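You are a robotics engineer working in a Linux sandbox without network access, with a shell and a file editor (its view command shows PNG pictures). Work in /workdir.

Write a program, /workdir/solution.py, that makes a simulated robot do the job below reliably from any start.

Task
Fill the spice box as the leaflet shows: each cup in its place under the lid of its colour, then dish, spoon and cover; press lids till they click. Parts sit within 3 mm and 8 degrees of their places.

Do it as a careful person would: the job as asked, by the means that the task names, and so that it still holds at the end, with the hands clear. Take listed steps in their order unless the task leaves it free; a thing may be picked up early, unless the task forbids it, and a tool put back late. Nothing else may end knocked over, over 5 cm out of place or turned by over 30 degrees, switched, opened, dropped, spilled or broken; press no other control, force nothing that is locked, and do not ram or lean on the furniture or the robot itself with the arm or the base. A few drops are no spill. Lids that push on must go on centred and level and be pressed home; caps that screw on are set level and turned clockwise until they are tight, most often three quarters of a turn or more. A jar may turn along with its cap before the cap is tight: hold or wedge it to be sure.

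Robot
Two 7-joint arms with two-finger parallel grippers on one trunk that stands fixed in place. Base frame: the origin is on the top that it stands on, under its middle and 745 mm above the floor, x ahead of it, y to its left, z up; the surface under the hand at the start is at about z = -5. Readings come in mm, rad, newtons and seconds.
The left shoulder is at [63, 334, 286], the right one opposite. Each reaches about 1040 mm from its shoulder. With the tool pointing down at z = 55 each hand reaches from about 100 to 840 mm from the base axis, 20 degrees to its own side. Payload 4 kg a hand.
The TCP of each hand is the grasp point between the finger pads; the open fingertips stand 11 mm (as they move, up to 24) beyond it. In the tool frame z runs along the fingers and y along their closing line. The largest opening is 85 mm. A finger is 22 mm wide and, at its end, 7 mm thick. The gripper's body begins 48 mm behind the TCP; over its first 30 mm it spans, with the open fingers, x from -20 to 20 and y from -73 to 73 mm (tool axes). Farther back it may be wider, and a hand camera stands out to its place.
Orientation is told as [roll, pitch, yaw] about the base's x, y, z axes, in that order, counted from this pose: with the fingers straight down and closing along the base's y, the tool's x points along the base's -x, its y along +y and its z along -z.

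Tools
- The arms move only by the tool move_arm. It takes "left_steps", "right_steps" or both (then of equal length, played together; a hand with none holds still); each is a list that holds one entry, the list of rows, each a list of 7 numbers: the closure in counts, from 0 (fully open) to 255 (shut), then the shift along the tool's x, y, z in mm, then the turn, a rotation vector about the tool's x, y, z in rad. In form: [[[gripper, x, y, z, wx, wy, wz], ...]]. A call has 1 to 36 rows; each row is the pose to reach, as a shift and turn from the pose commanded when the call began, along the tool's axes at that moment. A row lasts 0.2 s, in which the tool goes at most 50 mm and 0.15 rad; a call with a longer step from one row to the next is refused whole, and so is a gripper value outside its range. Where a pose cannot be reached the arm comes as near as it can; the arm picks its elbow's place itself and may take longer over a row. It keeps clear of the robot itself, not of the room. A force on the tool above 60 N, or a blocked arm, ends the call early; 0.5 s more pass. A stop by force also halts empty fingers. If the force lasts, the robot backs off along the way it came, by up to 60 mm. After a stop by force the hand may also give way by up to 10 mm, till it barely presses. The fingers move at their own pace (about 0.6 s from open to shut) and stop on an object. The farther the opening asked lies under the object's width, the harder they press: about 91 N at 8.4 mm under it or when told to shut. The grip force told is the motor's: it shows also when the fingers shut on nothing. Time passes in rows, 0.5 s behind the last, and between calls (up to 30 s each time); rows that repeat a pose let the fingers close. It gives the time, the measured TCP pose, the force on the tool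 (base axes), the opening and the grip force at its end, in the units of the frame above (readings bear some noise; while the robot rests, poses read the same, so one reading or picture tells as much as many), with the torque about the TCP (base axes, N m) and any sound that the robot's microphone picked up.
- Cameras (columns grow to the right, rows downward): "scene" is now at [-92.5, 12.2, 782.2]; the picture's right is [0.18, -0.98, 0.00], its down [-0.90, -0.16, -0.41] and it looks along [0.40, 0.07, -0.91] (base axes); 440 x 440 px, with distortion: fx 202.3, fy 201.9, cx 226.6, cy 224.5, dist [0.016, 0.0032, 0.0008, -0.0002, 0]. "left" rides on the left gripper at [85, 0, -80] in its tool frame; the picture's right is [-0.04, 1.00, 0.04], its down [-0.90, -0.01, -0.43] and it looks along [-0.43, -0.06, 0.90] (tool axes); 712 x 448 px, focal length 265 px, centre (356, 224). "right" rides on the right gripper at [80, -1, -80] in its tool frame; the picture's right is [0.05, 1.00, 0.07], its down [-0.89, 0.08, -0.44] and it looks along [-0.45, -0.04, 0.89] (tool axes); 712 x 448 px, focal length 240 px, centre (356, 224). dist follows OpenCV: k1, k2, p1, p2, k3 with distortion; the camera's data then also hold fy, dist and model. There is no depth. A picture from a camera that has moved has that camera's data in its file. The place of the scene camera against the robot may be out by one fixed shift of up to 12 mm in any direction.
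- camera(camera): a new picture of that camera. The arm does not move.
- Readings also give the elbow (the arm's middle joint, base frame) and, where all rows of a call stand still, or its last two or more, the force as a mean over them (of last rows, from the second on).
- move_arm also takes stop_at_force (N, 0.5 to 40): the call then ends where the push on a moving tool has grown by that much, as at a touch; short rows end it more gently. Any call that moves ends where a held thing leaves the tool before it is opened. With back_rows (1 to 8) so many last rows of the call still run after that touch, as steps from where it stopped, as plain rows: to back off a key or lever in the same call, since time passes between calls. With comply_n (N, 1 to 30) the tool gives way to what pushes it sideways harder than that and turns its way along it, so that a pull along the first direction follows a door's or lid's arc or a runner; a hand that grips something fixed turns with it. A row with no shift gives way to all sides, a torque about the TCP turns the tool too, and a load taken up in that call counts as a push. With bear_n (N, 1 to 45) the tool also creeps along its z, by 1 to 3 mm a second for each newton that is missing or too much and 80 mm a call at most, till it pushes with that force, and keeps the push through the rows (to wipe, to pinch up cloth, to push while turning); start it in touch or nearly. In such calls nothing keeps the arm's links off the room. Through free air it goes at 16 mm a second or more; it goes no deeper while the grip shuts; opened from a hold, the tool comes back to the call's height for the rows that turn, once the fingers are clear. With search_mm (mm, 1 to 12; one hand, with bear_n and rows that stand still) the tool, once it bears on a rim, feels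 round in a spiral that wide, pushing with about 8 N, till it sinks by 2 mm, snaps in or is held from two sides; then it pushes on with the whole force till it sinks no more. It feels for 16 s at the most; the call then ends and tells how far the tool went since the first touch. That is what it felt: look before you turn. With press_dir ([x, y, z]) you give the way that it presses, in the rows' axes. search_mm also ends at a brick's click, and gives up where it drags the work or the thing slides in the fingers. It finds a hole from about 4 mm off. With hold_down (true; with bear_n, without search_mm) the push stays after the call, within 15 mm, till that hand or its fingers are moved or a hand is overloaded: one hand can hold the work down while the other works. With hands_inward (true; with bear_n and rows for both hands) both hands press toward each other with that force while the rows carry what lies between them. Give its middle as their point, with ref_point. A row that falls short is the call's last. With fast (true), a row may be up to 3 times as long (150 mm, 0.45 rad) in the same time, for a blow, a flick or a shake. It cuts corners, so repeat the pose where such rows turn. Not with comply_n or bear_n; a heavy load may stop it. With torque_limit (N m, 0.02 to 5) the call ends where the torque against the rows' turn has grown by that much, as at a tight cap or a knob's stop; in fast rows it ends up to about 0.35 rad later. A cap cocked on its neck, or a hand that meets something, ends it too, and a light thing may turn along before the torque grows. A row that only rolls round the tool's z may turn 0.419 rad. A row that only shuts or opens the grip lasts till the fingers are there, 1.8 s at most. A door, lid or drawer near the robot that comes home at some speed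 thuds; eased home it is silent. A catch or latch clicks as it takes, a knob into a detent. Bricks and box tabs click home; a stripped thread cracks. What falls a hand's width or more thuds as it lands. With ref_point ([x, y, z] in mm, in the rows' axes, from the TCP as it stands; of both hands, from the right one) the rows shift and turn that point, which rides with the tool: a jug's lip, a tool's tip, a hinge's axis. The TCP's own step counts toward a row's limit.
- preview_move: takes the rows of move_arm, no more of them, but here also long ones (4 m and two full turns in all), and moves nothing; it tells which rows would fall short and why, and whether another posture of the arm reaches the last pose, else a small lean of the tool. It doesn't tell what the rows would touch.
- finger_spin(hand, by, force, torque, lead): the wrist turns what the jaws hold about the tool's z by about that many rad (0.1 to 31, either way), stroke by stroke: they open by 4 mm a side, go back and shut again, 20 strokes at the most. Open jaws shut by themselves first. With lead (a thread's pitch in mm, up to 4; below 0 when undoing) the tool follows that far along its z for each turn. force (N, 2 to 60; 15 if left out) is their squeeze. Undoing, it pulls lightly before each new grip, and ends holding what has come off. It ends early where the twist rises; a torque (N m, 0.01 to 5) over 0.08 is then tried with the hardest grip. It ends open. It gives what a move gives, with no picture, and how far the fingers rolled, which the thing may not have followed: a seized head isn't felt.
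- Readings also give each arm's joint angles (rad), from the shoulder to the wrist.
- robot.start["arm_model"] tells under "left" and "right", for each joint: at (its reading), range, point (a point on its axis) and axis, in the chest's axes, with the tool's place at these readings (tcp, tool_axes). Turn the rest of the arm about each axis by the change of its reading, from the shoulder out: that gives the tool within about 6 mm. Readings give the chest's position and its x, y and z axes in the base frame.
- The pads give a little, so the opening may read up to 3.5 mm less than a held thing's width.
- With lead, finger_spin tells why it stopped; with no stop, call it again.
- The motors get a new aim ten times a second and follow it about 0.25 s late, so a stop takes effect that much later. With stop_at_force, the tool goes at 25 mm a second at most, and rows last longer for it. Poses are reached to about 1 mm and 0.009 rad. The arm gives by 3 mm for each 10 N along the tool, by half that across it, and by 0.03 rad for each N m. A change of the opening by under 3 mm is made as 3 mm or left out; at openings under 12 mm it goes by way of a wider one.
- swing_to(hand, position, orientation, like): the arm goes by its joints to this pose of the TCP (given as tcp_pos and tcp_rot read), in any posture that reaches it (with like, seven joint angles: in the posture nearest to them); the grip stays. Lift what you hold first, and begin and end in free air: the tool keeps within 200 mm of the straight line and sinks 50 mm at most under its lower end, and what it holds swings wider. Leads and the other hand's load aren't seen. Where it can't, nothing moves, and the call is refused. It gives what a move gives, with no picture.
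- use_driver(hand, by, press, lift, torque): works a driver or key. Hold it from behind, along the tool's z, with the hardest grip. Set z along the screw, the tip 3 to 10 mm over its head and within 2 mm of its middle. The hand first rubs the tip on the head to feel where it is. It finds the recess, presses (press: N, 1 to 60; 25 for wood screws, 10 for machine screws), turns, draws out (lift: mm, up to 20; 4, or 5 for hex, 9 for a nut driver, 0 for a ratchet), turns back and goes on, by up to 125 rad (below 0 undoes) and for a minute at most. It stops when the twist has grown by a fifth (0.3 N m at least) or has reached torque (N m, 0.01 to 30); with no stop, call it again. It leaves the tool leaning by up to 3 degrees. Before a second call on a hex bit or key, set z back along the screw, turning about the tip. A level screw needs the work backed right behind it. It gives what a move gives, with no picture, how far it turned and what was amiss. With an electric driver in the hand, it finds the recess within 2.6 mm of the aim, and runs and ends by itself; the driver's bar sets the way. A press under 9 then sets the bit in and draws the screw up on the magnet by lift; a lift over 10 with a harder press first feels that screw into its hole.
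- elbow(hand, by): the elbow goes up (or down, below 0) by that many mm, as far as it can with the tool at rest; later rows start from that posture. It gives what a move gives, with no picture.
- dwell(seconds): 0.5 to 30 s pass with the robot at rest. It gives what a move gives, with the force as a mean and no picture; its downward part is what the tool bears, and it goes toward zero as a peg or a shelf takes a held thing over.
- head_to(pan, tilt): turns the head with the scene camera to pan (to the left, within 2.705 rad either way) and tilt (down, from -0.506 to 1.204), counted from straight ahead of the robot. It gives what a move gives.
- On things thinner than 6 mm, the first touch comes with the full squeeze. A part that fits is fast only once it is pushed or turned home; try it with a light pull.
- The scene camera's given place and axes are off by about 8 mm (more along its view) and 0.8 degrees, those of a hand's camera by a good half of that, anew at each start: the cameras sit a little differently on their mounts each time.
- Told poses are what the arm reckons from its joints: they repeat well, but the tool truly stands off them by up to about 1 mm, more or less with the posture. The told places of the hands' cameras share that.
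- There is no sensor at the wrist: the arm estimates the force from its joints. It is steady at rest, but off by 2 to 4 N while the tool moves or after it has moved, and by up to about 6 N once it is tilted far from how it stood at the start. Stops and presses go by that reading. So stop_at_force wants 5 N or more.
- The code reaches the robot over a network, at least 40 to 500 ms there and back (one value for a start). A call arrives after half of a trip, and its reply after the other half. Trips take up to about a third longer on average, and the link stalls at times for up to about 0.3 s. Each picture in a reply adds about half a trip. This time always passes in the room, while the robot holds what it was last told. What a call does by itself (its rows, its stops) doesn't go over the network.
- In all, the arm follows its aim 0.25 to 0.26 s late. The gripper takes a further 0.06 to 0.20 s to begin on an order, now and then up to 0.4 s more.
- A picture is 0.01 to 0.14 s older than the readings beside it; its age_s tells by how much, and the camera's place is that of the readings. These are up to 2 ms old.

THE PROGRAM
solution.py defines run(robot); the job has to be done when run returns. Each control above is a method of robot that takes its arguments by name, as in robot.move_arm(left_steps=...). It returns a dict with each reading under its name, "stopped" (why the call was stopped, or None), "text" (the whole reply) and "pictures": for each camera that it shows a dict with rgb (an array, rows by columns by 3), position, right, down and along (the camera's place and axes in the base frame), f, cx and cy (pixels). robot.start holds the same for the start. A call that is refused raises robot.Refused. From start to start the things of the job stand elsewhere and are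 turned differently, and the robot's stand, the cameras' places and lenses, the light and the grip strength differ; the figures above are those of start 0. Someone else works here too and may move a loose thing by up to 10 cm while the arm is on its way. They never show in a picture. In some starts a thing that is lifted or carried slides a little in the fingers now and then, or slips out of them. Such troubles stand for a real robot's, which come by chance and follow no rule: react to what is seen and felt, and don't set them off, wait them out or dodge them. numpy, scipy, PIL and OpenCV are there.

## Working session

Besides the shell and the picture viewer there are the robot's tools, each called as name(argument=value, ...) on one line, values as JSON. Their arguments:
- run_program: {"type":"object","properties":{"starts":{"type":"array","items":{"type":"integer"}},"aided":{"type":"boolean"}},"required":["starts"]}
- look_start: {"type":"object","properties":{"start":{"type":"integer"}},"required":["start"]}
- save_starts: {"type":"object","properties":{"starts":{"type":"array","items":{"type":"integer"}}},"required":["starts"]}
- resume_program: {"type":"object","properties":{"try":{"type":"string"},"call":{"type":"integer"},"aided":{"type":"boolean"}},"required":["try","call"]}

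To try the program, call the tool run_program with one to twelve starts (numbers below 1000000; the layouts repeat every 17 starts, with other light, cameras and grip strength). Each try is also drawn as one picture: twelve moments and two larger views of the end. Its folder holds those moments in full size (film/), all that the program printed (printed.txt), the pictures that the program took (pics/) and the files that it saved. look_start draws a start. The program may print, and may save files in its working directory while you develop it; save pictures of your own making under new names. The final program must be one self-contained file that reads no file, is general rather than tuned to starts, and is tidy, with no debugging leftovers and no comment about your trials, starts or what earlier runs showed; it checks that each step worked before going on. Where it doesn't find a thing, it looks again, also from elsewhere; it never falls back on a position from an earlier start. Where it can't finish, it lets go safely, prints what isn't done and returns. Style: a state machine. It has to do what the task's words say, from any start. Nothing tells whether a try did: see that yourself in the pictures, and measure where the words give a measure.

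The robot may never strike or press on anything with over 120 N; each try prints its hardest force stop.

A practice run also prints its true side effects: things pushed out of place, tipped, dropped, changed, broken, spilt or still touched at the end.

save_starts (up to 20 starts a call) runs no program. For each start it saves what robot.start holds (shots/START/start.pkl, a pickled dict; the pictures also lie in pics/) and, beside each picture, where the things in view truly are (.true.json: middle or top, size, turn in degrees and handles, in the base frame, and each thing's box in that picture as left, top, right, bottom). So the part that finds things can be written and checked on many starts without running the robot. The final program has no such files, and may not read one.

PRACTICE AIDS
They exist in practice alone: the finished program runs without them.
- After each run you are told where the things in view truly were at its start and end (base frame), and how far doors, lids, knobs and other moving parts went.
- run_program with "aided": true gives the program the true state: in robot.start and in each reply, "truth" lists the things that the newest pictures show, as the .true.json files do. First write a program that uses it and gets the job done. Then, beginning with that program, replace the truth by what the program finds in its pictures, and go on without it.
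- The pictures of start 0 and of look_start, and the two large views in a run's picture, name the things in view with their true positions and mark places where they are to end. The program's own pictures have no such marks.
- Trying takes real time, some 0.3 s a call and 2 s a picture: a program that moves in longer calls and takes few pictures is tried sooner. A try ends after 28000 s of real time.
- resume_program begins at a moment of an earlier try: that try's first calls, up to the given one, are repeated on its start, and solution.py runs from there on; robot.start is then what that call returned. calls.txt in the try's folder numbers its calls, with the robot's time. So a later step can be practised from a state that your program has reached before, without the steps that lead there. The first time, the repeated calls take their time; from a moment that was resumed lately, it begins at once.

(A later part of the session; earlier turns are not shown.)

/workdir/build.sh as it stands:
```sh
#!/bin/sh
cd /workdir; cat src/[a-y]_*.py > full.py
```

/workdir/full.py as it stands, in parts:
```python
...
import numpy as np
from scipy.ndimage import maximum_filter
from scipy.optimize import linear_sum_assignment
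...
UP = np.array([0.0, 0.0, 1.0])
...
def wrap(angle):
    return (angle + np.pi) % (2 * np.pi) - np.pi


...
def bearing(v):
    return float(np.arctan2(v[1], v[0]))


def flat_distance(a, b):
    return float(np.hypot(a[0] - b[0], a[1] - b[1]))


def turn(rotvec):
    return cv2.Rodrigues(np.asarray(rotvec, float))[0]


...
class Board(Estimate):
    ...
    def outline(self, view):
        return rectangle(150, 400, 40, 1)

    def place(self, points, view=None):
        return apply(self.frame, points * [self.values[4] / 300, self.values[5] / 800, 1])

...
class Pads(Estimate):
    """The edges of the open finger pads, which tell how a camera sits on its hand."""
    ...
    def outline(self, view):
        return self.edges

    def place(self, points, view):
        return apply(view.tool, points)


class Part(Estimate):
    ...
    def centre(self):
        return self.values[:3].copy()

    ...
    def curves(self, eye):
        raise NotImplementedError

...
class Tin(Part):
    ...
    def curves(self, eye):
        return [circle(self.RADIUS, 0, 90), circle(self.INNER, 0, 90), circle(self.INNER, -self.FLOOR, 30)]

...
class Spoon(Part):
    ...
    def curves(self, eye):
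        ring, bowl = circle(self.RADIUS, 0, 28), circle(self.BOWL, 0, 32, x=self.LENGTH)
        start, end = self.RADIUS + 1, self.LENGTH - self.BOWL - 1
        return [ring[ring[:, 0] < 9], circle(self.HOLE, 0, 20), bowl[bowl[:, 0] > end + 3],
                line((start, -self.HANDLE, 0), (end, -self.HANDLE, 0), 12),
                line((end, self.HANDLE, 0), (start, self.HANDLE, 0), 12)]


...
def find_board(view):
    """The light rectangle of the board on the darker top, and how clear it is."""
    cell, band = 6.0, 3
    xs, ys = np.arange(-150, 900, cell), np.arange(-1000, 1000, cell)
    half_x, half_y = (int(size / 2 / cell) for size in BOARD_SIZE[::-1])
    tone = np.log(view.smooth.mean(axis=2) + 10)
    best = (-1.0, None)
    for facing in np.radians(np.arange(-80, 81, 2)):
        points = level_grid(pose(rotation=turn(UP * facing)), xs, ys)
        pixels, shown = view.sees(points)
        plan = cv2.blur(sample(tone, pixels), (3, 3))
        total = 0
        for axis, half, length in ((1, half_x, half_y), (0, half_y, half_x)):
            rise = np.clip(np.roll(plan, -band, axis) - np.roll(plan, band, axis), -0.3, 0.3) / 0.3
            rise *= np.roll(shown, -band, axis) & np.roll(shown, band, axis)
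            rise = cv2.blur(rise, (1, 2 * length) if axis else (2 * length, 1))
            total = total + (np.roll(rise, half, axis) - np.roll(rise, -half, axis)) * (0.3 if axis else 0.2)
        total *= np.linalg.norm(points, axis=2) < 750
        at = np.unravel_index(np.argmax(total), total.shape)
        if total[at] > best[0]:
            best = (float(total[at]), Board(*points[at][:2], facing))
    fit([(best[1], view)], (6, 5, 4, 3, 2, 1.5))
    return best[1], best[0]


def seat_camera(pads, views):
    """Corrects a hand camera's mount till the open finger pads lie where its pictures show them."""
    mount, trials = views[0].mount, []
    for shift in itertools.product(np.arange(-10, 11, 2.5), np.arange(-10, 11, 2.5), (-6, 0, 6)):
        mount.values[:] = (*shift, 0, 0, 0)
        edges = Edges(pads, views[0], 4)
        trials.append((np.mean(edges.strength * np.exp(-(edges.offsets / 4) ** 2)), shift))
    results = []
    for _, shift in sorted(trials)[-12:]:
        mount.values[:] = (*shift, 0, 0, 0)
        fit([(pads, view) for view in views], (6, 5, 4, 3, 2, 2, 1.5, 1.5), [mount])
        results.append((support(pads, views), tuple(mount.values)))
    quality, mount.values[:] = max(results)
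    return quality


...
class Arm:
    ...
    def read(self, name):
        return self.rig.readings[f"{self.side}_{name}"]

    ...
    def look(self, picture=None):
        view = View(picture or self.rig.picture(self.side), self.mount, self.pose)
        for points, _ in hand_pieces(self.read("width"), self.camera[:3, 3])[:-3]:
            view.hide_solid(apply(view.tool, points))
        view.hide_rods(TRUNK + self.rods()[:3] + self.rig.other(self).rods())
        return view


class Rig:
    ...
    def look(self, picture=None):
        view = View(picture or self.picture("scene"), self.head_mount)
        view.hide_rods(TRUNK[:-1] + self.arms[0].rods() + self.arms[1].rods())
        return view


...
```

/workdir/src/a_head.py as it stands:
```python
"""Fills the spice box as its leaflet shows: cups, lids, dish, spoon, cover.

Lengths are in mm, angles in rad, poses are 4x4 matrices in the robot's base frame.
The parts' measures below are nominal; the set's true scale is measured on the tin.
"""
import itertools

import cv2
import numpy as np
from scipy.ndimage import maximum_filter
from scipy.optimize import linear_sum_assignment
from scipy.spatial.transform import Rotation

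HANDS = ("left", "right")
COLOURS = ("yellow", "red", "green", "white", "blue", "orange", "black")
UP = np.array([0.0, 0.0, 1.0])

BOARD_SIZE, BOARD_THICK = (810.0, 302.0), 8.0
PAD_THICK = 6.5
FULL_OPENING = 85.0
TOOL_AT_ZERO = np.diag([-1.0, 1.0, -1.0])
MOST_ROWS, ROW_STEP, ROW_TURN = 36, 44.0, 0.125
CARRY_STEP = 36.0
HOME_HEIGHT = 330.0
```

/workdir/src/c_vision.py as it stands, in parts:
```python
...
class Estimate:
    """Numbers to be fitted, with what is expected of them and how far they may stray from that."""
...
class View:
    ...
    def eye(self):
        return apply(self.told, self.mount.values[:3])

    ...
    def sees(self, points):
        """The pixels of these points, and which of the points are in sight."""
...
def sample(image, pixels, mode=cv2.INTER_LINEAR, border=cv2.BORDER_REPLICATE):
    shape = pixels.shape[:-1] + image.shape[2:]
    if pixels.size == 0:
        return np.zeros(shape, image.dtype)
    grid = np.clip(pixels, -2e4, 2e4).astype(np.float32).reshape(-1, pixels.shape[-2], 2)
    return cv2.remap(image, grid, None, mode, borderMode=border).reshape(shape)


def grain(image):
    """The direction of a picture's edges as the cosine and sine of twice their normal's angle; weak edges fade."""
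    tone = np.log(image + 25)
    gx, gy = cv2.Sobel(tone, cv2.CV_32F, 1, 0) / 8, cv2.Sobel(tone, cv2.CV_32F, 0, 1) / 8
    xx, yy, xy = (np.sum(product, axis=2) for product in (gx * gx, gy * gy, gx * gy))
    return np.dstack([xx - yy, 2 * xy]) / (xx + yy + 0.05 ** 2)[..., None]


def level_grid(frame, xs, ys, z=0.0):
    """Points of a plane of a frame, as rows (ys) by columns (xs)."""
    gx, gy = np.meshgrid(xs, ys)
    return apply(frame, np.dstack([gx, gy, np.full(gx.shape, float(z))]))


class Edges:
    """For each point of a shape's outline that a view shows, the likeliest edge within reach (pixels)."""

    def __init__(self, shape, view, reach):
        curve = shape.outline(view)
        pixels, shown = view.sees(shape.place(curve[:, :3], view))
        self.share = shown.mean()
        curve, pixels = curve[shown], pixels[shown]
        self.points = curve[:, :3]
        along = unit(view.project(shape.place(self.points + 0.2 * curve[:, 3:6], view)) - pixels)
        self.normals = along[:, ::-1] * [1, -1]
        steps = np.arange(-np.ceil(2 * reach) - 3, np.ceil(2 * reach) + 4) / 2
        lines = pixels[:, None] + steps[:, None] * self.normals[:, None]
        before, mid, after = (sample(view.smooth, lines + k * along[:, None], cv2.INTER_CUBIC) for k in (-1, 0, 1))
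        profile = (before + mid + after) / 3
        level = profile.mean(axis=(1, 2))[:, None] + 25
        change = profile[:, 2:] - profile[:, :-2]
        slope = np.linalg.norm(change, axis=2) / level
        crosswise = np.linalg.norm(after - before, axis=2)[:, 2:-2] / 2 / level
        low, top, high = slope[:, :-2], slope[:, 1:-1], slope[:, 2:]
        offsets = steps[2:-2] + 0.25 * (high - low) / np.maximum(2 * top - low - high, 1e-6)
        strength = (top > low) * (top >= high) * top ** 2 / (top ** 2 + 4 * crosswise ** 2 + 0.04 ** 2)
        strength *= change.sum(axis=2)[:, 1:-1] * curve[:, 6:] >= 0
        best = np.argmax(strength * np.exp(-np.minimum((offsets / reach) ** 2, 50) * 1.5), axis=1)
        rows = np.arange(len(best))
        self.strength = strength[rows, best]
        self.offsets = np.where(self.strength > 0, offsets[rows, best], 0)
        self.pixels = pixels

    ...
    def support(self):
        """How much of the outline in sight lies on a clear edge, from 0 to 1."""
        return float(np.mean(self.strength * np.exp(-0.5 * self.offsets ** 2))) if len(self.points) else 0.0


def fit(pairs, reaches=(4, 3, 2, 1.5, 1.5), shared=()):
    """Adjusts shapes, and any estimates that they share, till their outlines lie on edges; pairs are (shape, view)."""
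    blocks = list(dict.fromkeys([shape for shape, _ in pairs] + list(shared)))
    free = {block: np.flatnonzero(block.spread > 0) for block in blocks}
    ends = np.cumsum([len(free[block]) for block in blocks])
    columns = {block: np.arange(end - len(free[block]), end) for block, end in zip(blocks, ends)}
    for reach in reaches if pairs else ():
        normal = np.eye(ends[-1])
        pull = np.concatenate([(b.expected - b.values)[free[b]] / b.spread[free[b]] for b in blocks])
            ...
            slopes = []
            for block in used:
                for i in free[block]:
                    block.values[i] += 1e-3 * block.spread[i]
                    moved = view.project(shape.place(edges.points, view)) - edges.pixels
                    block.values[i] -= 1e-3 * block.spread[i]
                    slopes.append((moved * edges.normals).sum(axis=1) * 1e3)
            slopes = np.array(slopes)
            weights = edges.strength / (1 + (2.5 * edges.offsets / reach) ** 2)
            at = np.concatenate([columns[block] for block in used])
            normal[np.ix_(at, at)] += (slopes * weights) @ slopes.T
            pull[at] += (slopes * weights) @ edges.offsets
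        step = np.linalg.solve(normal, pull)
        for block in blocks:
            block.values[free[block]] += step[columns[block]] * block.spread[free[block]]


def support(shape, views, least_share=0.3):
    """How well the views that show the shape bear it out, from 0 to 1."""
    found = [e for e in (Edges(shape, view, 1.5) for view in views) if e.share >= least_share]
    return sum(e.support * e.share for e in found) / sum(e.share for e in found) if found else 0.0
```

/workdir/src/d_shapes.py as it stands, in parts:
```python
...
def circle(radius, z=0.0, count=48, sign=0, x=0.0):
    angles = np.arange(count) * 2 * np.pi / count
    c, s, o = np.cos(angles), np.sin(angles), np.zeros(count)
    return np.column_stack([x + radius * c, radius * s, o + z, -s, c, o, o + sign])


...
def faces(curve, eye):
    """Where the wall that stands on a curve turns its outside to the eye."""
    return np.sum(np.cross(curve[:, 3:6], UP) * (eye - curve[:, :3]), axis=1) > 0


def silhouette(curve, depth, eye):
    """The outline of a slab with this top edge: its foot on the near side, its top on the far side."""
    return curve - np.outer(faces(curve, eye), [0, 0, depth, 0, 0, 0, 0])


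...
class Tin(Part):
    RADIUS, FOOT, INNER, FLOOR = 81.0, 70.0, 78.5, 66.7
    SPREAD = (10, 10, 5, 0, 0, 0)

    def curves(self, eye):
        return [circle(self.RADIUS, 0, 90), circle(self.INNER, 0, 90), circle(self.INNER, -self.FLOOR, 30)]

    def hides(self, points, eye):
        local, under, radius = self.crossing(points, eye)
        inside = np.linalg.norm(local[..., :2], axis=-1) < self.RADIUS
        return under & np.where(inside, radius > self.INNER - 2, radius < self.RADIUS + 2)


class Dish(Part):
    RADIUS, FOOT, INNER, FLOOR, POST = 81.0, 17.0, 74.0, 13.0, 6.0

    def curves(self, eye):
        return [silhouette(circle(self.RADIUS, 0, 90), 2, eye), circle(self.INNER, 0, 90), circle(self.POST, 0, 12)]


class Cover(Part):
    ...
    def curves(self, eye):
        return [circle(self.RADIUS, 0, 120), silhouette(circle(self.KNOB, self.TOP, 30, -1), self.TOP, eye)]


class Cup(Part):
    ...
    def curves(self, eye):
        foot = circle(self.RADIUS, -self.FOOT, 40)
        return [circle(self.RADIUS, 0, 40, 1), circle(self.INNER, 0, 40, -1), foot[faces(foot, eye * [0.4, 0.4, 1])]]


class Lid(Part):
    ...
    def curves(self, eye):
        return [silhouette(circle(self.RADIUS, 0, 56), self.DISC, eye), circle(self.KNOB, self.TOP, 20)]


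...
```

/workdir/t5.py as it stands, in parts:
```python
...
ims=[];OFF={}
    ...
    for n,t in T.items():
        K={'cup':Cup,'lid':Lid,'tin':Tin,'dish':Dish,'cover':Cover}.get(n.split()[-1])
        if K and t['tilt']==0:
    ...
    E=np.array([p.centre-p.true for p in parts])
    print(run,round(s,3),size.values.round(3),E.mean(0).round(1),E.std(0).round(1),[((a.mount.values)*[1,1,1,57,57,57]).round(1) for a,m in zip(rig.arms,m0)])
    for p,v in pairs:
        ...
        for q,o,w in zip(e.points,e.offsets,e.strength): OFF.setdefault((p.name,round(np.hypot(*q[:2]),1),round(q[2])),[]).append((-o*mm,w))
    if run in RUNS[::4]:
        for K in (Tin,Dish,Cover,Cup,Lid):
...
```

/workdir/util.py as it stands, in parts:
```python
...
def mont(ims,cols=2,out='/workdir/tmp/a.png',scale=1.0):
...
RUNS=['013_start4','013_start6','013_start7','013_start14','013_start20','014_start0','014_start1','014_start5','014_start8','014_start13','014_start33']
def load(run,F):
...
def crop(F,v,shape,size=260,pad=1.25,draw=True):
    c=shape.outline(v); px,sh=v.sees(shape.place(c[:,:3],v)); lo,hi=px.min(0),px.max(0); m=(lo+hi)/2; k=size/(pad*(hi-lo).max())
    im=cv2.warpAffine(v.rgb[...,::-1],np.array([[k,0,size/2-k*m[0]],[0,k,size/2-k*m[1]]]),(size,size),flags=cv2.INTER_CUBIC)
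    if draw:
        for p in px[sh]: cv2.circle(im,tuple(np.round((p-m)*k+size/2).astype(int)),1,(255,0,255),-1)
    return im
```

View /workdir/tmp/a.png

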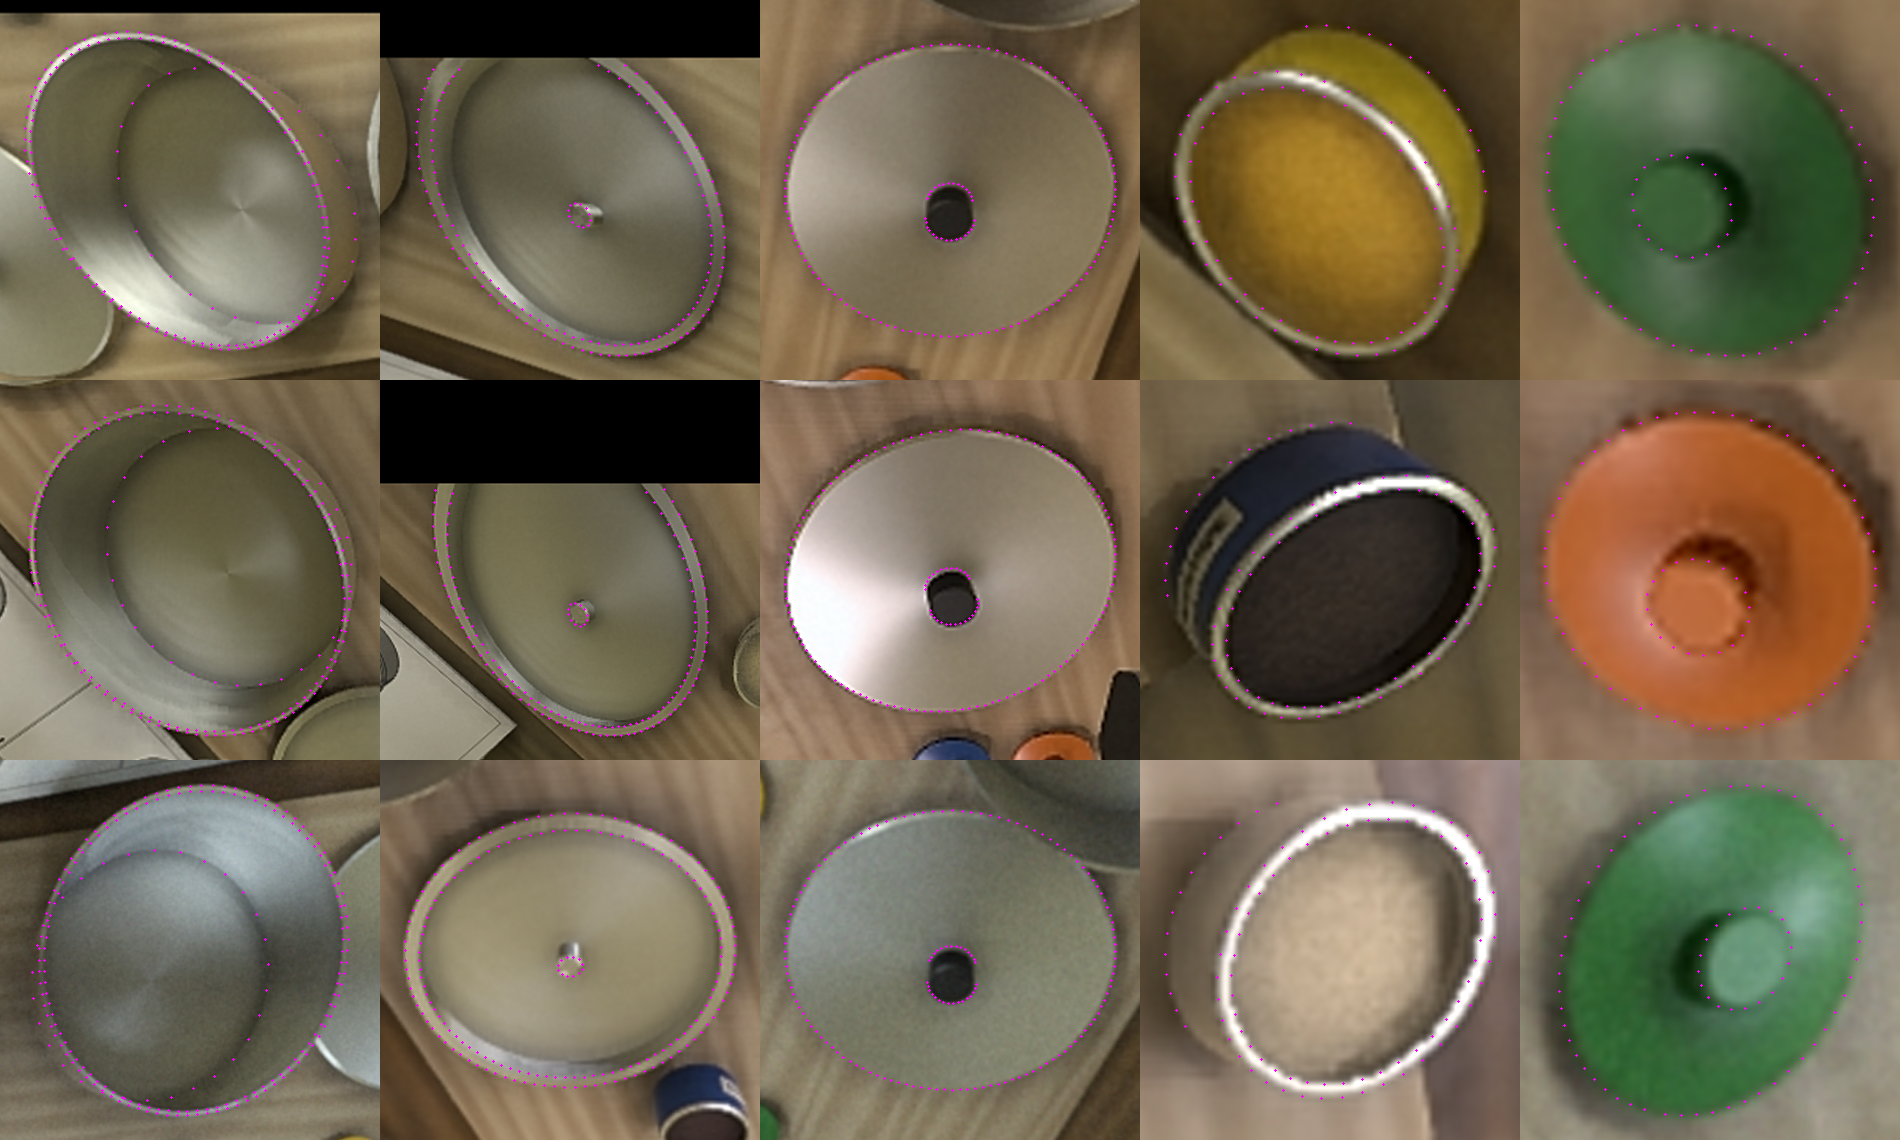

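```bash
cd /workdir && python - <<'E'
s=open('src/d_shapes.py').read()
s=s.replace("return [circle(self.RADIUS, 0, 90), circle(self.INNER, 0, 90), circle(self.INNER, -self.FLOOR, 30)]",
"""floor = circle(self.INNER + 0.4, -self.FLOOR, 40)
        return [circle(self.RADIUS, 0, 90), circle(self.INNER, 0, 90), floor[~faces(floor, eye * [1.3, 1.3, 1])]]""")
s=s.replace("81.0, 70.0, 78.5, 66.7","81.0, 70.0, 78.7, 66.7").replace("17.0, 74.0, 13.0","17.0, 74.8, 13.0").replace("circle(self.POST, 0, 12)","circle(self.POST - 0.5, 0, 12)")
s=s.replace("[circle(self.RADIUS, 0, 120), silhouette(circle(self.KNOB, self.TOP, 30, -1), self.TOP, eye)]","[circle(self.RADIUS - 0.4, -2, 120), silhouette(circle(self.KNOB - 0.5, self.TOP, 30, -1), self.TOP, eye)]")
s=s.replace("foot = circle(self.RADIUS, -self.FOOT, 40)","foot = circle(self.RADIUS - 1.3, -self.FOOT, 40)")
s=s.replace("[silhouette(circle(self.RADIUS, 0, 56), self.DISC, eye), circle(self.KNOB, self.TOP, 20)]","[silhouette(circle(self.RADIUS, -1.3, 56), 1.2, eye), circle(self.KNOB - 0.7, self.TOP, 20)]")
open('src/d_shapes.py','w').write(s)
s=open('t5.py').read()
s=s.replace("'cover':Cover}","'cover':Cover}").replace("    print(run,","    for p in parts: Z.setdefault(p.name,[]).append(p.centre-p.true)\n    0 and print(run,").replace("OFF={}","OFF={};Z={}")
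s=s[:s.index("    if run in RUNS[::4]")]+'''    t=T['brass spice spoon']; p=Cup(Estimate([1.5],[1]),t['centre']); p.curves=lambda e:[circle(25)]
    for v in sorted([v for v in views if Edges(p,v,1).share>.9],key=lambda v:np.linalg.norm(p.centre-v.eye))[:2]: ims.append(crop(F,v,p,240,1.3,False))
for k,v in OFF.items():
    v=np.array(v); print(k[0],k[1],k[2],'off',np.percentile(v[v[:,1]>.5,0],[25,50,75]).round(2))
for k,v in Z.items(): print(k,np.median(v,0).round(2),np.std(v,0).round(2))
mont(ims,8)
'''
open('t5.py','w').write(s)
E
sh build.sh; python t5.py
```

```text
tin 81.0 0 off [-0.43  0.07  0.45]
tin 78.7 0 off [-0.31  0.03  0.48]
tin 79.1 -67 off [-0.42  0.02  0.45]
cup 25.0 0 off [-0.07  0.24  0.67]
cup 22.5 0 off [-0.48 -0.07  0.28]
cup 23.7 -34 off [-0.48  0.11  0.64]
dish 81.0 0 off [-0.18  0.08  0.4 ]
dish 74.8 0 off [-0.41 -0.1   0.15]
dish 5.5 0 off [-1.38 -0.55  0.88]
dish 81.0 -2 off [-0.68 -0.16  0.18]
lid 25.0 -1 off [-0.3   0.    0.25]
lid 25.0 -2 off [-0.7  -0.21  0.21]
lid 6.8 12 off [-0.89 -0.19  0.81]
cover 84.6 -2 off [-0.74 -0.    0.61]
cover 11.5 0 off [-0.89 -0.56 -0.11]
cover 11.5 16 off [-0.83 -0.39  0.05]
tin [-0.04  0.29  0.48] [0.5  0.68 0.5 ]
cup [-0.   -0.08  0.05] [0.73 0.99 1.03]
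dish [-0.1   0.01 -0.01] [0.6  0.69 0.7 ]
lid [-0.12 -0.09  0.41] [0.94 1.04 1.17]
cover [ 0.13 -0.24  0.07] [0.61 0.79 0.82]
```

View /workdir/tmp/a.png

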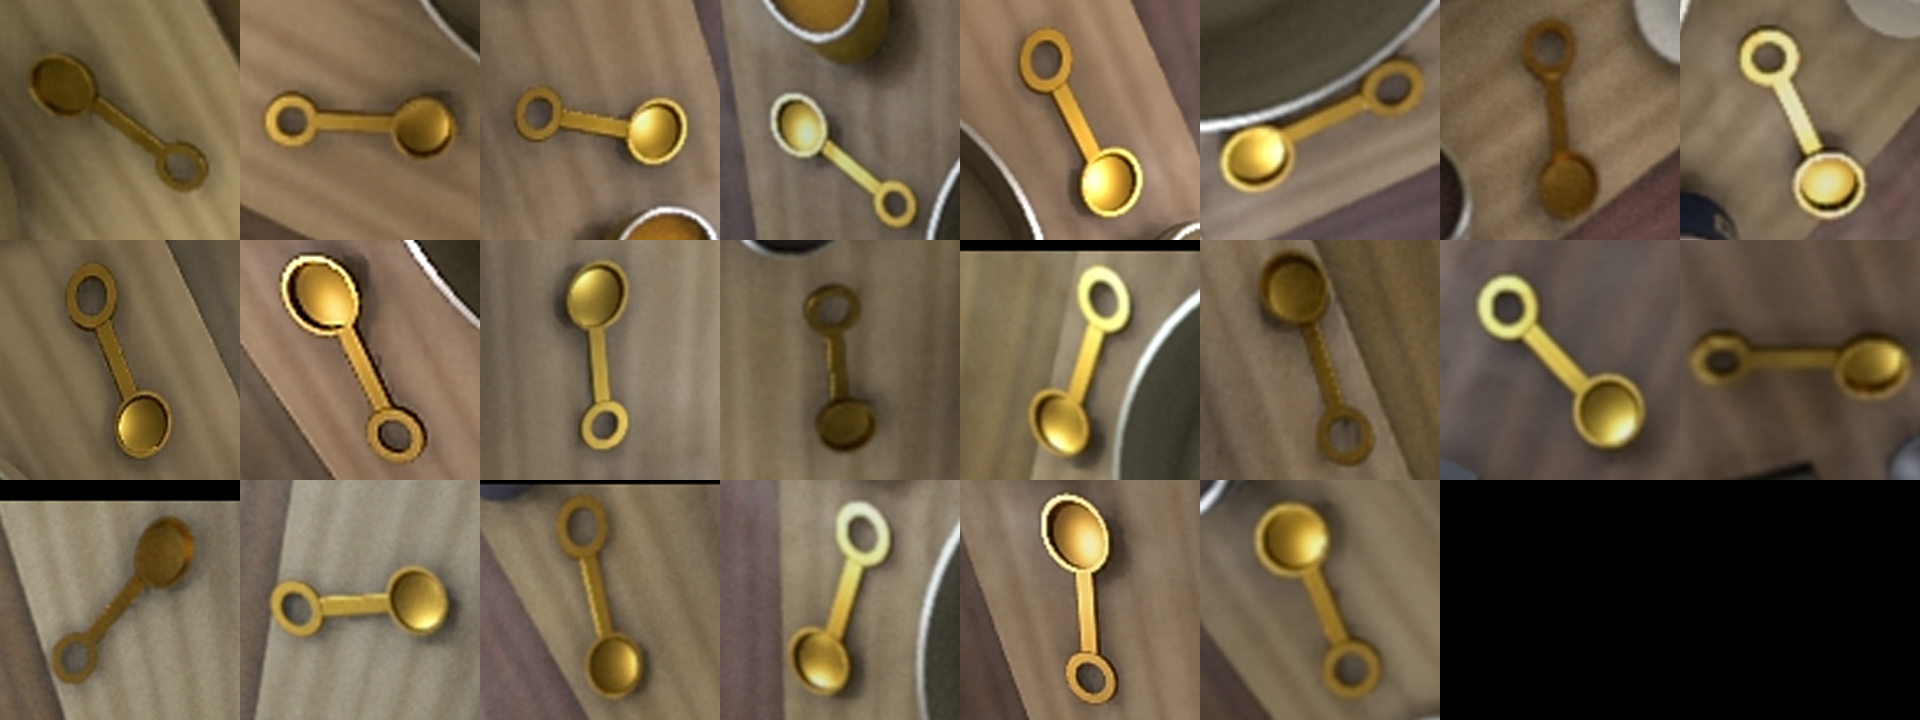

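```bash
cd /workdir && python - <<'E'
s=open('src/c_vision.py').read()
s=s.replace('the likeliest edge within reach (pixels)."""','the likeliest edge within reach (mm)."""')
s=s.replace("""        pixels, shown = view.sees(shape.place(curve[:, :3], view))
        self.share""","""        placed = shape.place(curve[:, :3], view)
        pixels, shown = view.sees(placed)
        self.reach = reach = max(1.5, reach * view.focal[0] / np.linalg.norm(placed.mean(axis=0) - view.eye))
        self.share""")
s=s.replace("""        return float(np.mean(self.strength * np.exp(-0.5 * self.offsets ** 2))) if len(self.points) else 0.0""",
"""        return float(np.sum(self.strength * np.exp(-(self.offsets / self.reach) ** 2)) / max(len(self.points), 1))""")
s=s.replace("reaches=(4, 3, 2, 1.5, 1.5), shared","reaches=(4, 3, 2, 1.4, 1, 1), shared")
s=s.replace("(2.5 * edges.offsets / reach)","(2.5 * edges.offsets / edges.reach)")
s=s.replace("Edges(shape, view, 1.5) for view","Edges(shape, view, 1) for view")
open('src/c_vision.py','w').write(s)
s=open('src/e_find.py').read()
s=s.replace("(6, 5, 4, 3, 2, 1.5))","(24, 20, 16, 12, 8, 6))").replace("(6, 5, 4, 3, 2, 2, 1.5, 1.5), [mount]","(2.5, 2, 1.6, 1.2, 0.8, 0.8, 0.6, 0.6), [mount]")
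s=s.replace("""        edges = Edges(pads, views[0], 4)
        trials.append((np.mean(edges.strength * np.exp(-(edges.offsets / 4) ** 2)), shift))
""","""        trials.append((Edges(pads, views[0], 1.7).support, shift))
""")
s+='''

def stencil(part, yaw, cell, slack):
    """What grain shows round a part that is seen from above, give or take slack (mm)."""
    curve = np.concatenate(part.curves(UP * 1e5))
    curve = curve[np.abs(curve[:, 2]) < 8]
    cells = np.round(curve[:, :3] @ turn(UP * yaw).T * part.scale / cell).astype(int)
    half = np.abs(cells).max() + int(2 * slack / cell) + 1
    angles = 2 * (np.arctan2(curve[:, 4], curve[:, 3]) + yaw) + np.pi
    kernel = np.zeros((2 * half + 1, 2 * half + 1, 2), np.float32)
    np.add.at(kernel, (cells[:, 1] + half, cells[:, 0] + half), np.column_stack([np.cos(angles), np.sin(angles)]))
    return cv2.GaussianBlur(kernel, (0, 0), slack / cell) / len(curve)


def sightings(part, view, plan, count):
    """Where on a level grid of points a view shows something like the part: (score, point, bearing)."""
    cell = np.linalg.norm(plan[0, 1] - plan[0, 0])
    pixels, shown = view.sees(plan)
    steep = np.linalg.norm(plan - view.eye, axis=2) < 2.1 * (view.eye[2] - plan[..., 2])
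    field = grain(sample(view.smooth, pixels)) * (shown & steep)[..., None]
    yaws = np.arange(0, 2 * np.pi, np.pi / 20) if part.spread[5] else [0.0]
    scores = []
    for yaw in yaws:
        kernel = stencil(part, yaw, cell, 1 + part.RADIUS / 20)
        scores.append(sum(cv2.filter2D(field[..., i], -1, kernel[..., i]) for i in (0, 1)))
    best, which = np.max(scores, axis=0), np.argmax(scores, axis=0)
    peaks = map(tuple, np.argwhere((best == maximum_filter(best, int(30 / cell))) & (best > 0.02)))
    return [(best[at], plan[at], yaws[which[at]]) for at in sorted(peaks, key=lambda at: -best[at])[:count]]


def best_views(part, views, count=4, least_share=0.55):
    """The views that show most of the part from nearest by."""
    rated = []
    for view in views:
        share = view.sees(part.place(part.outline(view)[:, :3]))[1].mean()
        sight = view.eye - part.centre
        if share >= least_share and sight[2] > 0.45 * np.linalg.norm(sight):
            rated.append((sight @ sight / sight[2] / share, view))
    return [view for _, view in sorted(rated, key=lambda pair: pair[0])[:count]]


def candidates(kind, size, views, plan, count):
    """Fitted parts of a kind at the places where the views show something like it, each with its support."""
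    seen = [sighting for view in views for sighting in sightings(kind(size), view, plan, count)]
    tried, found = [], []
    for _, point, yaw in sorted(seen, key=lambda sighting: -sighting[0]):
        if any(flat_distance(point, p) < 9 and abs(wrap(yaw - y)) < 1 for p, y in tried) or len(found) >= 4 * count:
            continue
        tried.append((point, yaw))
        part = kind(size, point, yaw)
        fit([(part, view) for view in best_views(part, views)], (8, 6, 5, 4, 3, 2, 1.4, 1))
        found.append((support(part, best_views(part, views)), part))
    return sorted(found, key=lambda pair: -pair[0])
'''
open('src/e_find.py','w').write(s)
s=open('src/d_shapes.py').read()
s=s.replace("circle(self.BOWL, 0, 32, x=self.LENGTH)","circle(self.BOWL, self.TOP, 32, x=self.LENGTH)")
open('src/d_shapes.py','w').write(s)
E
cat >> util.py <<'E'
def true_centre(F,n,t,s):
    K={'cup':F.Cup,'lid':F.Lid,'tin':F.Tin,'dish':F.Dish,'cover':F.Cover,'spoon':F.Spoon}.get(n.split()[-1])
    return K, (np.array(t['centre'])+[0,0,(K.FOOT-K.TOP)/2*s] if K else None)
E
cat > t6.py <<'E'
from util import *
import full as F,time
from full import *
for run in RUNS:
    L,rig,views,pads,T=load(run,F); s=T['spice tin']['size'][0]/162; t0=time.time()
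    rig.readings=L[0][2]; board,q=find_board(rig.look(L[0][2]['pictures']['scene']))
    size=Estimate([1.],[.05]); out=[]
    def who(p):
        c=p.place([29.5,0,0]) if type(p) is Spoon else p.centre
        d,n=min((flat_distance(c,t['centre']),n) for n,t in T.items() if 'board' not in n); return n.split()[-1][:3] if d<12 else '-'
    for K in (Tin,Dish,Cover):
        plan=level_grid(board.frame,np.arange(-300,300,3),np.arange(-520,520,3),K.FOOT)
        c=candidates(K,size,views,plan,3); out.append(K.__name__+' '+' '.join(f'{who(p)}{q:.2f}z{p.centre[2]:.0f}' for q,p in c[:5]))
    print(run,round(s,2),round(time.time()-t0,1),' | '.join(out))
E
sh build.sh; python t6.py
```

```text
013_start4 0.95 3.8 Tin tin0.38z69 tin0.33z70 -0.31z73 -0.24z73 -0.21z70 | Dish dis0.47z17 dis0.47z14 dis0.46z16 cov0.36z19 tin0.34z19 | Cover cov0.45z10 -0.33z14 -0.31z15 dis0.31z12 -0.31z21
013_start6 0.96 3.7 Tin tin0.41z67 -0.30z72 -0.29z72 -0.27z74 -0.27z73 | Dish dis0.50z19 dis0.45z17 tin0.36z19 cov0.35z18 -0.33z20 | Cover dis0.42z12 dis0.41z9 -0.35z11 cov0.34z15 -0.33z16
013_start7 1.07 3.6 Tin tin0.40z80 tin0.37z77 tin0.35z75 -0.32z71 -0.31z71 | Dish dis0.53z18 dis0.48z20 -0.43z21 dis0.41z19 tin0.39z20 | Cover dis0.51z14 dis0.46z17 tin0.41z14 cov0.39z23 dis0.35z15
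013_start14 1.03 3.4 Tin tin0.55z81 -0.25z73 -0.24z71 -0.22z71 -0.21z75 | Dish dis0.54z21 dis0.46z19 dis0.45z20 tin0.34z18 tin0.29z20 | Cover cov0.57z22 dis0.49z19 tin0.27z13 tin0.27z15 -0.26z16
013_start20 1.07 3.6 Tin tin0.37z74 tin0.36z73 dis0.30z71 -0.28z74 -0.27z72 | Dish dis0.58z19 dis0.57z22 dis0.50z18 tin0.45z23 tin0.44z18 | Cover dis0.54z17 tin0.49z12 cov0.41z29 tin0.35z14 cov0.34z22
014_start0 0.93 3.6 Tin tin0.34z68 tin0.32z74 -0.25z73 dis0.24z73 -0.23z73 | Dish dis0.47z21 dis0.44z19 cov0.39z24 cov0.37z21 tin0.36z18 | Cover cov0.38z13 -0.36z14 dis0.35z12 dis0.34z16 cov0.33z15
014_start1 1.07 3.5 Tin tin0.36z75 tin0.36z76 -0.29z71 -0.28z73 -0.25z73 | Dish dis0.57z23 dis0.54z20 dis0.52z22 dis0.48z18 -0.35z21 | Cover dis0.50z18 dis0.46z18 cov0.38z23 tin0.37z12 cov0.31z19
014_start5 1.08 3.8 Tin tin0.41z79 tin0.40z77 -0.25z69 dis0.24z71 -0.22z73 | Dish dis0.50z20 dis0.47z20 dis0.46z18 -0.40z19 tin0.39z20 | Cover dis0.51z14 cov0.48z28 dis0.48z15 cov0.46z25 tin0.34z14
014_start8 1.01 3.4 Tin tin0.61z75 dis0.28z69 -0.26z72 -0.26z73 -0.23z72 | Dish dis0.67z22 dis0.46z21 tin0.39z21 tin0.35z22 -0.27z22 | Cover cov0.67z14 cov0.60z14 dis0.45z12 tin0.30z13 -0.30z17
014_start13 1.05 3.4 Tin tin0.39z78 -0.27z73 -0.22z73 -0.21z72 -0.21z74 | Dish dis0.54z20 dis0.41z19 -0.40z17 tin0.31z16 -0.30z20 | Cover cov0.51z22 dis0.49z18 -0.36z21 tin0.35z9 -0.28z18
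014_start33 1.05 3.5 Tin tin0.54z80 -0.26z74 -0.25z72 -0.24z71 -0.22z72 | Dish dis0.59z18 dis0.49z18 dis0.44z19 tin0.35z20 tin0.27z20 | Cover dis0.66z17 cov0.54z20 dis0.52z16 tin0.36z15 -0.34z17
```

```bash
cd /workdir && python - <<'E'
s=open('src/c_vision.py').read()
s=s.replace("steps = np.arange(-np.ceil(2 * reach) - 3, np.ceil(2 * reach) + 4) / 2","steps = np.arange(-np.ceil(2 * reach) - 11, np.ceil(2 * reach) + 12) / 2")
s=s.replace("""        strength = (top > low) * (top >= high) * top ** 2 / (top ** 2 + 4 * crosswise ** 2 + 0.04 ** 2)
""","""        texture = 0.025 + 2 * np.percentile(slope, 35, axis=1, keepdims=True) if len(slope) else 0
        strength = (top > low) * (top >= high) * (top ** 2 / (top ** 2 + 4 * crosswise ** 2 + texture ** 2)) ** 2
""")
open('src/c_vision.py','w').write(s)
s=open('src/e_find.py').read()
s=s.replace(s[s.index("def sightings("):s.index("def best_views(")],'''def plan_grains(views, plan):
    """The grain of each view on a level grid of points, where it looks down on that steeply enough."""
    fields = []
    for view in views:
        pixels, shown = view.sees(plan)
        steep = np.linalg.norm(plan - view.eye, axis=2) < 2.1 * (view.eye[2] - plan[..., 2])
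        fields.append(grain(sample(view.smooth, pixels)) * (shown & steep)[..., None])
    return fields


def sightings(part, fields, plan, count):
    """Where the grains show something like the part, best first: (score, point, bearing)."""
    cell = np.linalg.norm(plan[0, 1] - plan[0, 0])
    yaws = np.arange(0, 2 * np.pi, np.pi / 20) if part.spread[5] else np.zeros(1)
    scores = np.zeros((len(yaws), *plan.shape[:2]), np.float32)
    for score, yaw in zip(scores, yaws):
        kernel = stencil(part, yaw, cell, 1 + part.RADIUS / 30)
        for field in fields:
            score += np.maximum(sum(cv2.filter2D(field[..., i], -1, kernel[..., i]) for i in (0, 1)), 0) ** 3
    best, yaw = scores.max(axis=0), yaws[scores.argmax(axis=0)] + bearing(plan[0, 1] - plan[0, 0])
    peaks = map(tuple, np.argwhere((best == maximum_filter(best, int(24 / cell))) & (best > 0)))
    return [(best[at], plan[at], yaw[at]) for at in sorted(peaks, key=lambda at: -best[at])[:count]]


''')
s=s[:s.index("def candidates(")]+'''def candidates(kind, size, views, plan, count):
    """Fitted parts of a kind at the places where the views show something like it, each with its support."""
    found = []
    for _, point, yaw in sightings(kind(size), plan_grains(views, plan), plan, count):
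        part = kind(size, point, yaw)
        fit([(part, view) for view in best_views(part, views)], (8, 6, 5, 4, 3, 2, 1.4, 1))
        found.append((support(part, best_views(part, views)), part))
    return sorted(found, key=lambda pair: -pair[0])


def gauge_tin(board, size, views):
    """The tin, roughly; sets the scale of the set by its rim."""
    trials = []
    for scale in np.arange(0.88, 1.13, 0.02):
        size.values[0] = scale
        plan = level_grid(board.frame, np.arange(-240, 260, 2), np.arange(-400, 400, 2), Tin.FOOT * scale)
        trials += [(score, scale, point) for score, point, _ in sightings(Tin(size), plan_grains(views, plan), plan, 1)]
    _, size.values[0], point = max(trials, key=lambda trial: trial[0])
    return Tin(size, point)
'''
open('src/e_find.py','w').write(s)
E
cat > t6.py <<'E'
from util import *
import full as F,time
from full import *
for run in RUNS:
    L,rig,views,pads,T=load(run,F); s=T['spice tin']['size'][0]/162; t0=time.time()
    rig.readings=L[0][2]; board,q=find_board(rig.look(L[0][2]['pictures']['scene']))
    size=Estimate([1.],[.05]); out=[]
    def who(p):
        c=p.place([29.5,0,0]) if type(p) is Spoon else p.place([0,0,(p.TOP-p.FOOT)/2])
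        d,n=min((flat_distance(c,t['centre']),n) for n,t in T.items() if 'board' not in n); return n.split()[-1][:1].upper() if d<8 else '-'
    tin=gauge_tin(board,size,views); s0=size.values[0]
    fit([(tin,v) for v in best_views(tin,views,9)]+pads*3,(8,6,5,4,3,3,2,2,1.4,1),[size]+[a.mount for a in rig.arms])
    print(run,round(s,3),round(s0,2),size.values.round(3),(tin.centre-true_centre(F,'tin',T['spice tin'],s)[1]).round(1),round(support(tin,best_views(tin,views)),2))
    board.values[2]=tin.centre[2]-70*tin.scale
    for v in views: v.screens=[tin]
    for K,n in ((Dish,3),(Cover,3),(Spoon,4),(Cup,20),(Lid,20)):
        plan=level_grid(board.frame,np.arange(-420,340,2),np.arange(-600,600,2),K.FOOT*tin.scale-2)
        c=candidates(K,size,views,plan,n); out.append(K.__name__+' '+' '.join(f'{who(p)}{q*100:.0f}' for q,p in c[:11]))
    print('   ',round(time.time()-t0,1),' | '.join(out))
E
sh build.sh; python t6.py
```

```text
013_start4 0.951 0.92 [0.952] [-0.4  0.2  0.5] 0.6
    32.4 Dish D63 T15 -7 | Cover C61 D38 -10 | Spoon S61 S37 -17 -14 | Cup C74 C71 C70 C67 C65 C61 L24 L19 L19 L17 -16 | Lid L82 L62 L60 L59 L58 L56 L52 -35 -32 -31 C28
013_start6 0.957 0.96 [0.966] [ 0.1 -0.7 -1.1] 0.38
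    32.0 Dish D50 C22 -8 | Cover C31 D29 -8 | Spoon S20 -16 -13 S13 | Cup C74 C63 C60 C46 C41 C39 C39 -13 -10 -10 -9 | Lid -34 -32 C31 C30 -29 L29 L28 -28 -27 C25 -22
013_start7 1.074 1.06 [1.073] [-0.1 -0.5  0.4] 0.65
    34.4 Dish D65 T18 -8 | Cover C70 D29 -9 | Spoon S64 S30 -10 -10 | Cup C82 C81 C76 C73 C68 C68 C66 L15 L15 -14 -12 | Lid L72 L69 L67 L59 L56 L55 L51 -33 -32 C30 C28
013_start14 1.031 1.04 [1.037] [1.1 0.6 0. ] 0.58
    34.0 Dish D54 C15 T13 | Cover C59 D34 -7 | Spoon S51 S30 -14 -11 | Cup C63 C61 C50 C46 C46 C45 C40 -14 L12 -9 -8 | Lid L67 L53 L53 L41 L39 L35 -29 C28 C26 C24 -22
013_start20 1.068 1.08 [1.073] [0.1 0.5 1.1] 0.66
    33.8 Dish D67 T20 -20 | Cover C74 D39 -11 | Spoon S65 S43 -17 -9 | Cup C81 C81 C80 C78 C74 C68 C61 L16 -15 L14 -13 | Lid L78 L77 L66 L64 L62 L58 -37 -28 L28 -26 -26
014_start0 0.932 0.94 [0.933] [-0.3 -0.8  0.3] 0.6
    33.6 Dish D55 C25 T15 | Cover C72 D30 -10 | Spoon S56 S34 -23 -18 | Cup C76 C75 C67 C66 C66 C61 C44 L32 L17 L16 -10 | Lid L75 L62 L62 L49 L45 L41 C39 C35 -33 C28 L26
014_start1 1.068 1.08 [1.07] [ 0.2  0.6 -0.6] 0.6
    32.9 Dish D56 C24 -7 | Cover C70 D31 -8 | Spoon S51 S32 -12 -9 | Cup C74 C74 C74 C68 C66 C65 C58 -10 -10 L9 -9 | Lid L75 L68 L64 L50 L43 L42 C38 L37 -34 -29 -28
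014_start5 1.08 1.06 [1.083] [ 0.5  0.7 -0.8] 0.62
    33.6 Dish D65 -25 -8 | Cover C70 D34 -9 | Spoon S59 S34 -9 -9 | Cup C83 C81 C75 C74 C69 C68 C64 L16 L14 -11 -11 | Lid L76 L63 L56 L53 L53 L49 L44 -37 C28 C27 -25
014_start8 1.012 1.0 [1.018] [-0.6  0.4 -1.2] 0.6
    32.1 Dish D63 C18 T15 | Cover C62 D43 -9 | Spoon S51 S33 -16 -14 | Cup C80 C66 C66 C62 C62 C54 C51 L32 -11 -10 -9 | Lid L70 L67 L66 L51 L43 L37 L37 -32 C29 -28 -28
014_start13 1.049 1.04 [1.05] [0.1 1.1 0.5] 0.52
    32.9 Dish D58 -20 -8 | Cover C61 D29 -10 | Spoon S45 -21 S19 -11 | Cup C79 C72 C71 C70 C69 C61 C58 -11 L11 -11 -10 | Lid L73 L66 L59 L49 L49 L48 L44 -34 -33 C26 C24
014_start33 1.049 1.02 [1.05] [ 0.3 -0.9  0.1] 0.59
    30.8 Dish D66 C23 T14 | Cover C73 D36 -7 | Spoon S60 S35 -24 -23 | Cup C79 C78 C77 C75 C74 C72 C58 L29 L15 -13 -10 | Lid L83 L73 L66 L59 L59 L53 L52 C34 -33 C32 -29
```

```bash
cd /workdir && python - <<'E'
s=open('src/e_find.py').read()
s=s.replace(s[s.index("def stencil("):s.index("def plan_grains(")],'''def stencil(part, yaw, cell, shape):
    """What grain shows round a part that is seen from above, on a grid that wraps round the part's origin."""
    curve = np.concatenate(part.curves(UP * 1e5))
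    curve = curve[np.abs(curve[:, 2]) < 8]
    cells = np.round(curve[:, :3] @ turn(UP * yaw).T * part.scale / cell).astype(int)
    angles = 2 * (np.arctan2(curve[:, 4], curve[:, 3]) + yaw) + np.pi
    kernel = np.zeros((*shape, 2), np.float32)
    np.add.at(kernel, (cells[:, 1] + shape[0] // 2, cells[:, 0] + shape[1] // 2),
              np.column_stack([np.cos(angles), np.sin(angles)]) / len(curve))
    return fft.ifftshift(cv2.GaussianBlur(kernel, (0, 0), (1 + part.RADIUS / 30) / cell), axes=(0, 1))


''')
s=s.replace('''    """The grain of each view on a level grid of points, where it looks down on that steeply enough."""''','''    """The spectrum of each view's grain on a level grid of points, where it looks down on that steeply enough."""''')
s=s.replace("fields.append(grain(sample(view.smooth, pixels)) * (shown & steep)[..., None])","fields.append(fft.rfft2(grain(sample(view.smooth, pixels)) * (shown & steep)[..., None], axes=(0, 1)))")
s=s.replace("""        kernel = stencil(part, yaw, cell, 1 + part.RADIUS / 30)
""","""        kernel = fft.rfft2(stencil(part, yaw, cell, score.shape), axes=(0, 1)).conj()
""")
s=s.replace("""            score += np.maximum(sum(cv2.filter2D(field[..., i], -1, kernel[..., i]) for i in (0, 1)), 0) ** 3
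""","""            match = fft.irfft2(field[..., 0] * kernel[..., 0] + field[..., 1] * kernel[..., 1], score.shape)
            score += np.maximum(match, 0) * match * match
""")
open('src/e_find.py','w').write(s)
s=open('src/a_head.py').read()
s=s.replace("from scipy.ndimage","from scipy import fft\nfrom scipy.ndimage")
open('src/a_head.py','w').write(s)
E
sh build.sh; python - <<'E'
from util import *
import full as F,time
from full import *
L,rig,views,pads,T=load('013_start6',F)
ims=[]
for P,v in pads:
    print(v.mount.values.round(3),support(P,[v]))
    for half in (0,1):
        Q=Pads(85.1); Q.edges=Q.edges[55*half:55*half+55]; im=crop(F,v,Q,448,1.4); ims.append((255*(im/255.)**.6).astype(np.uint8))
ims=[np.hstack(ims[:2]),np.hstack(ims[2:])]+[v.rgb[...,::-1] for v in (views[1],views[8])]
mont(ims,2)
E
```

```text
[-3.574  1.724  0.105  0.002 -0.     0.004] 0.7493429886869524
[-6.969  7.293 -0.743 -0.001 -0.004  0.002] 0.4190513307722346
```

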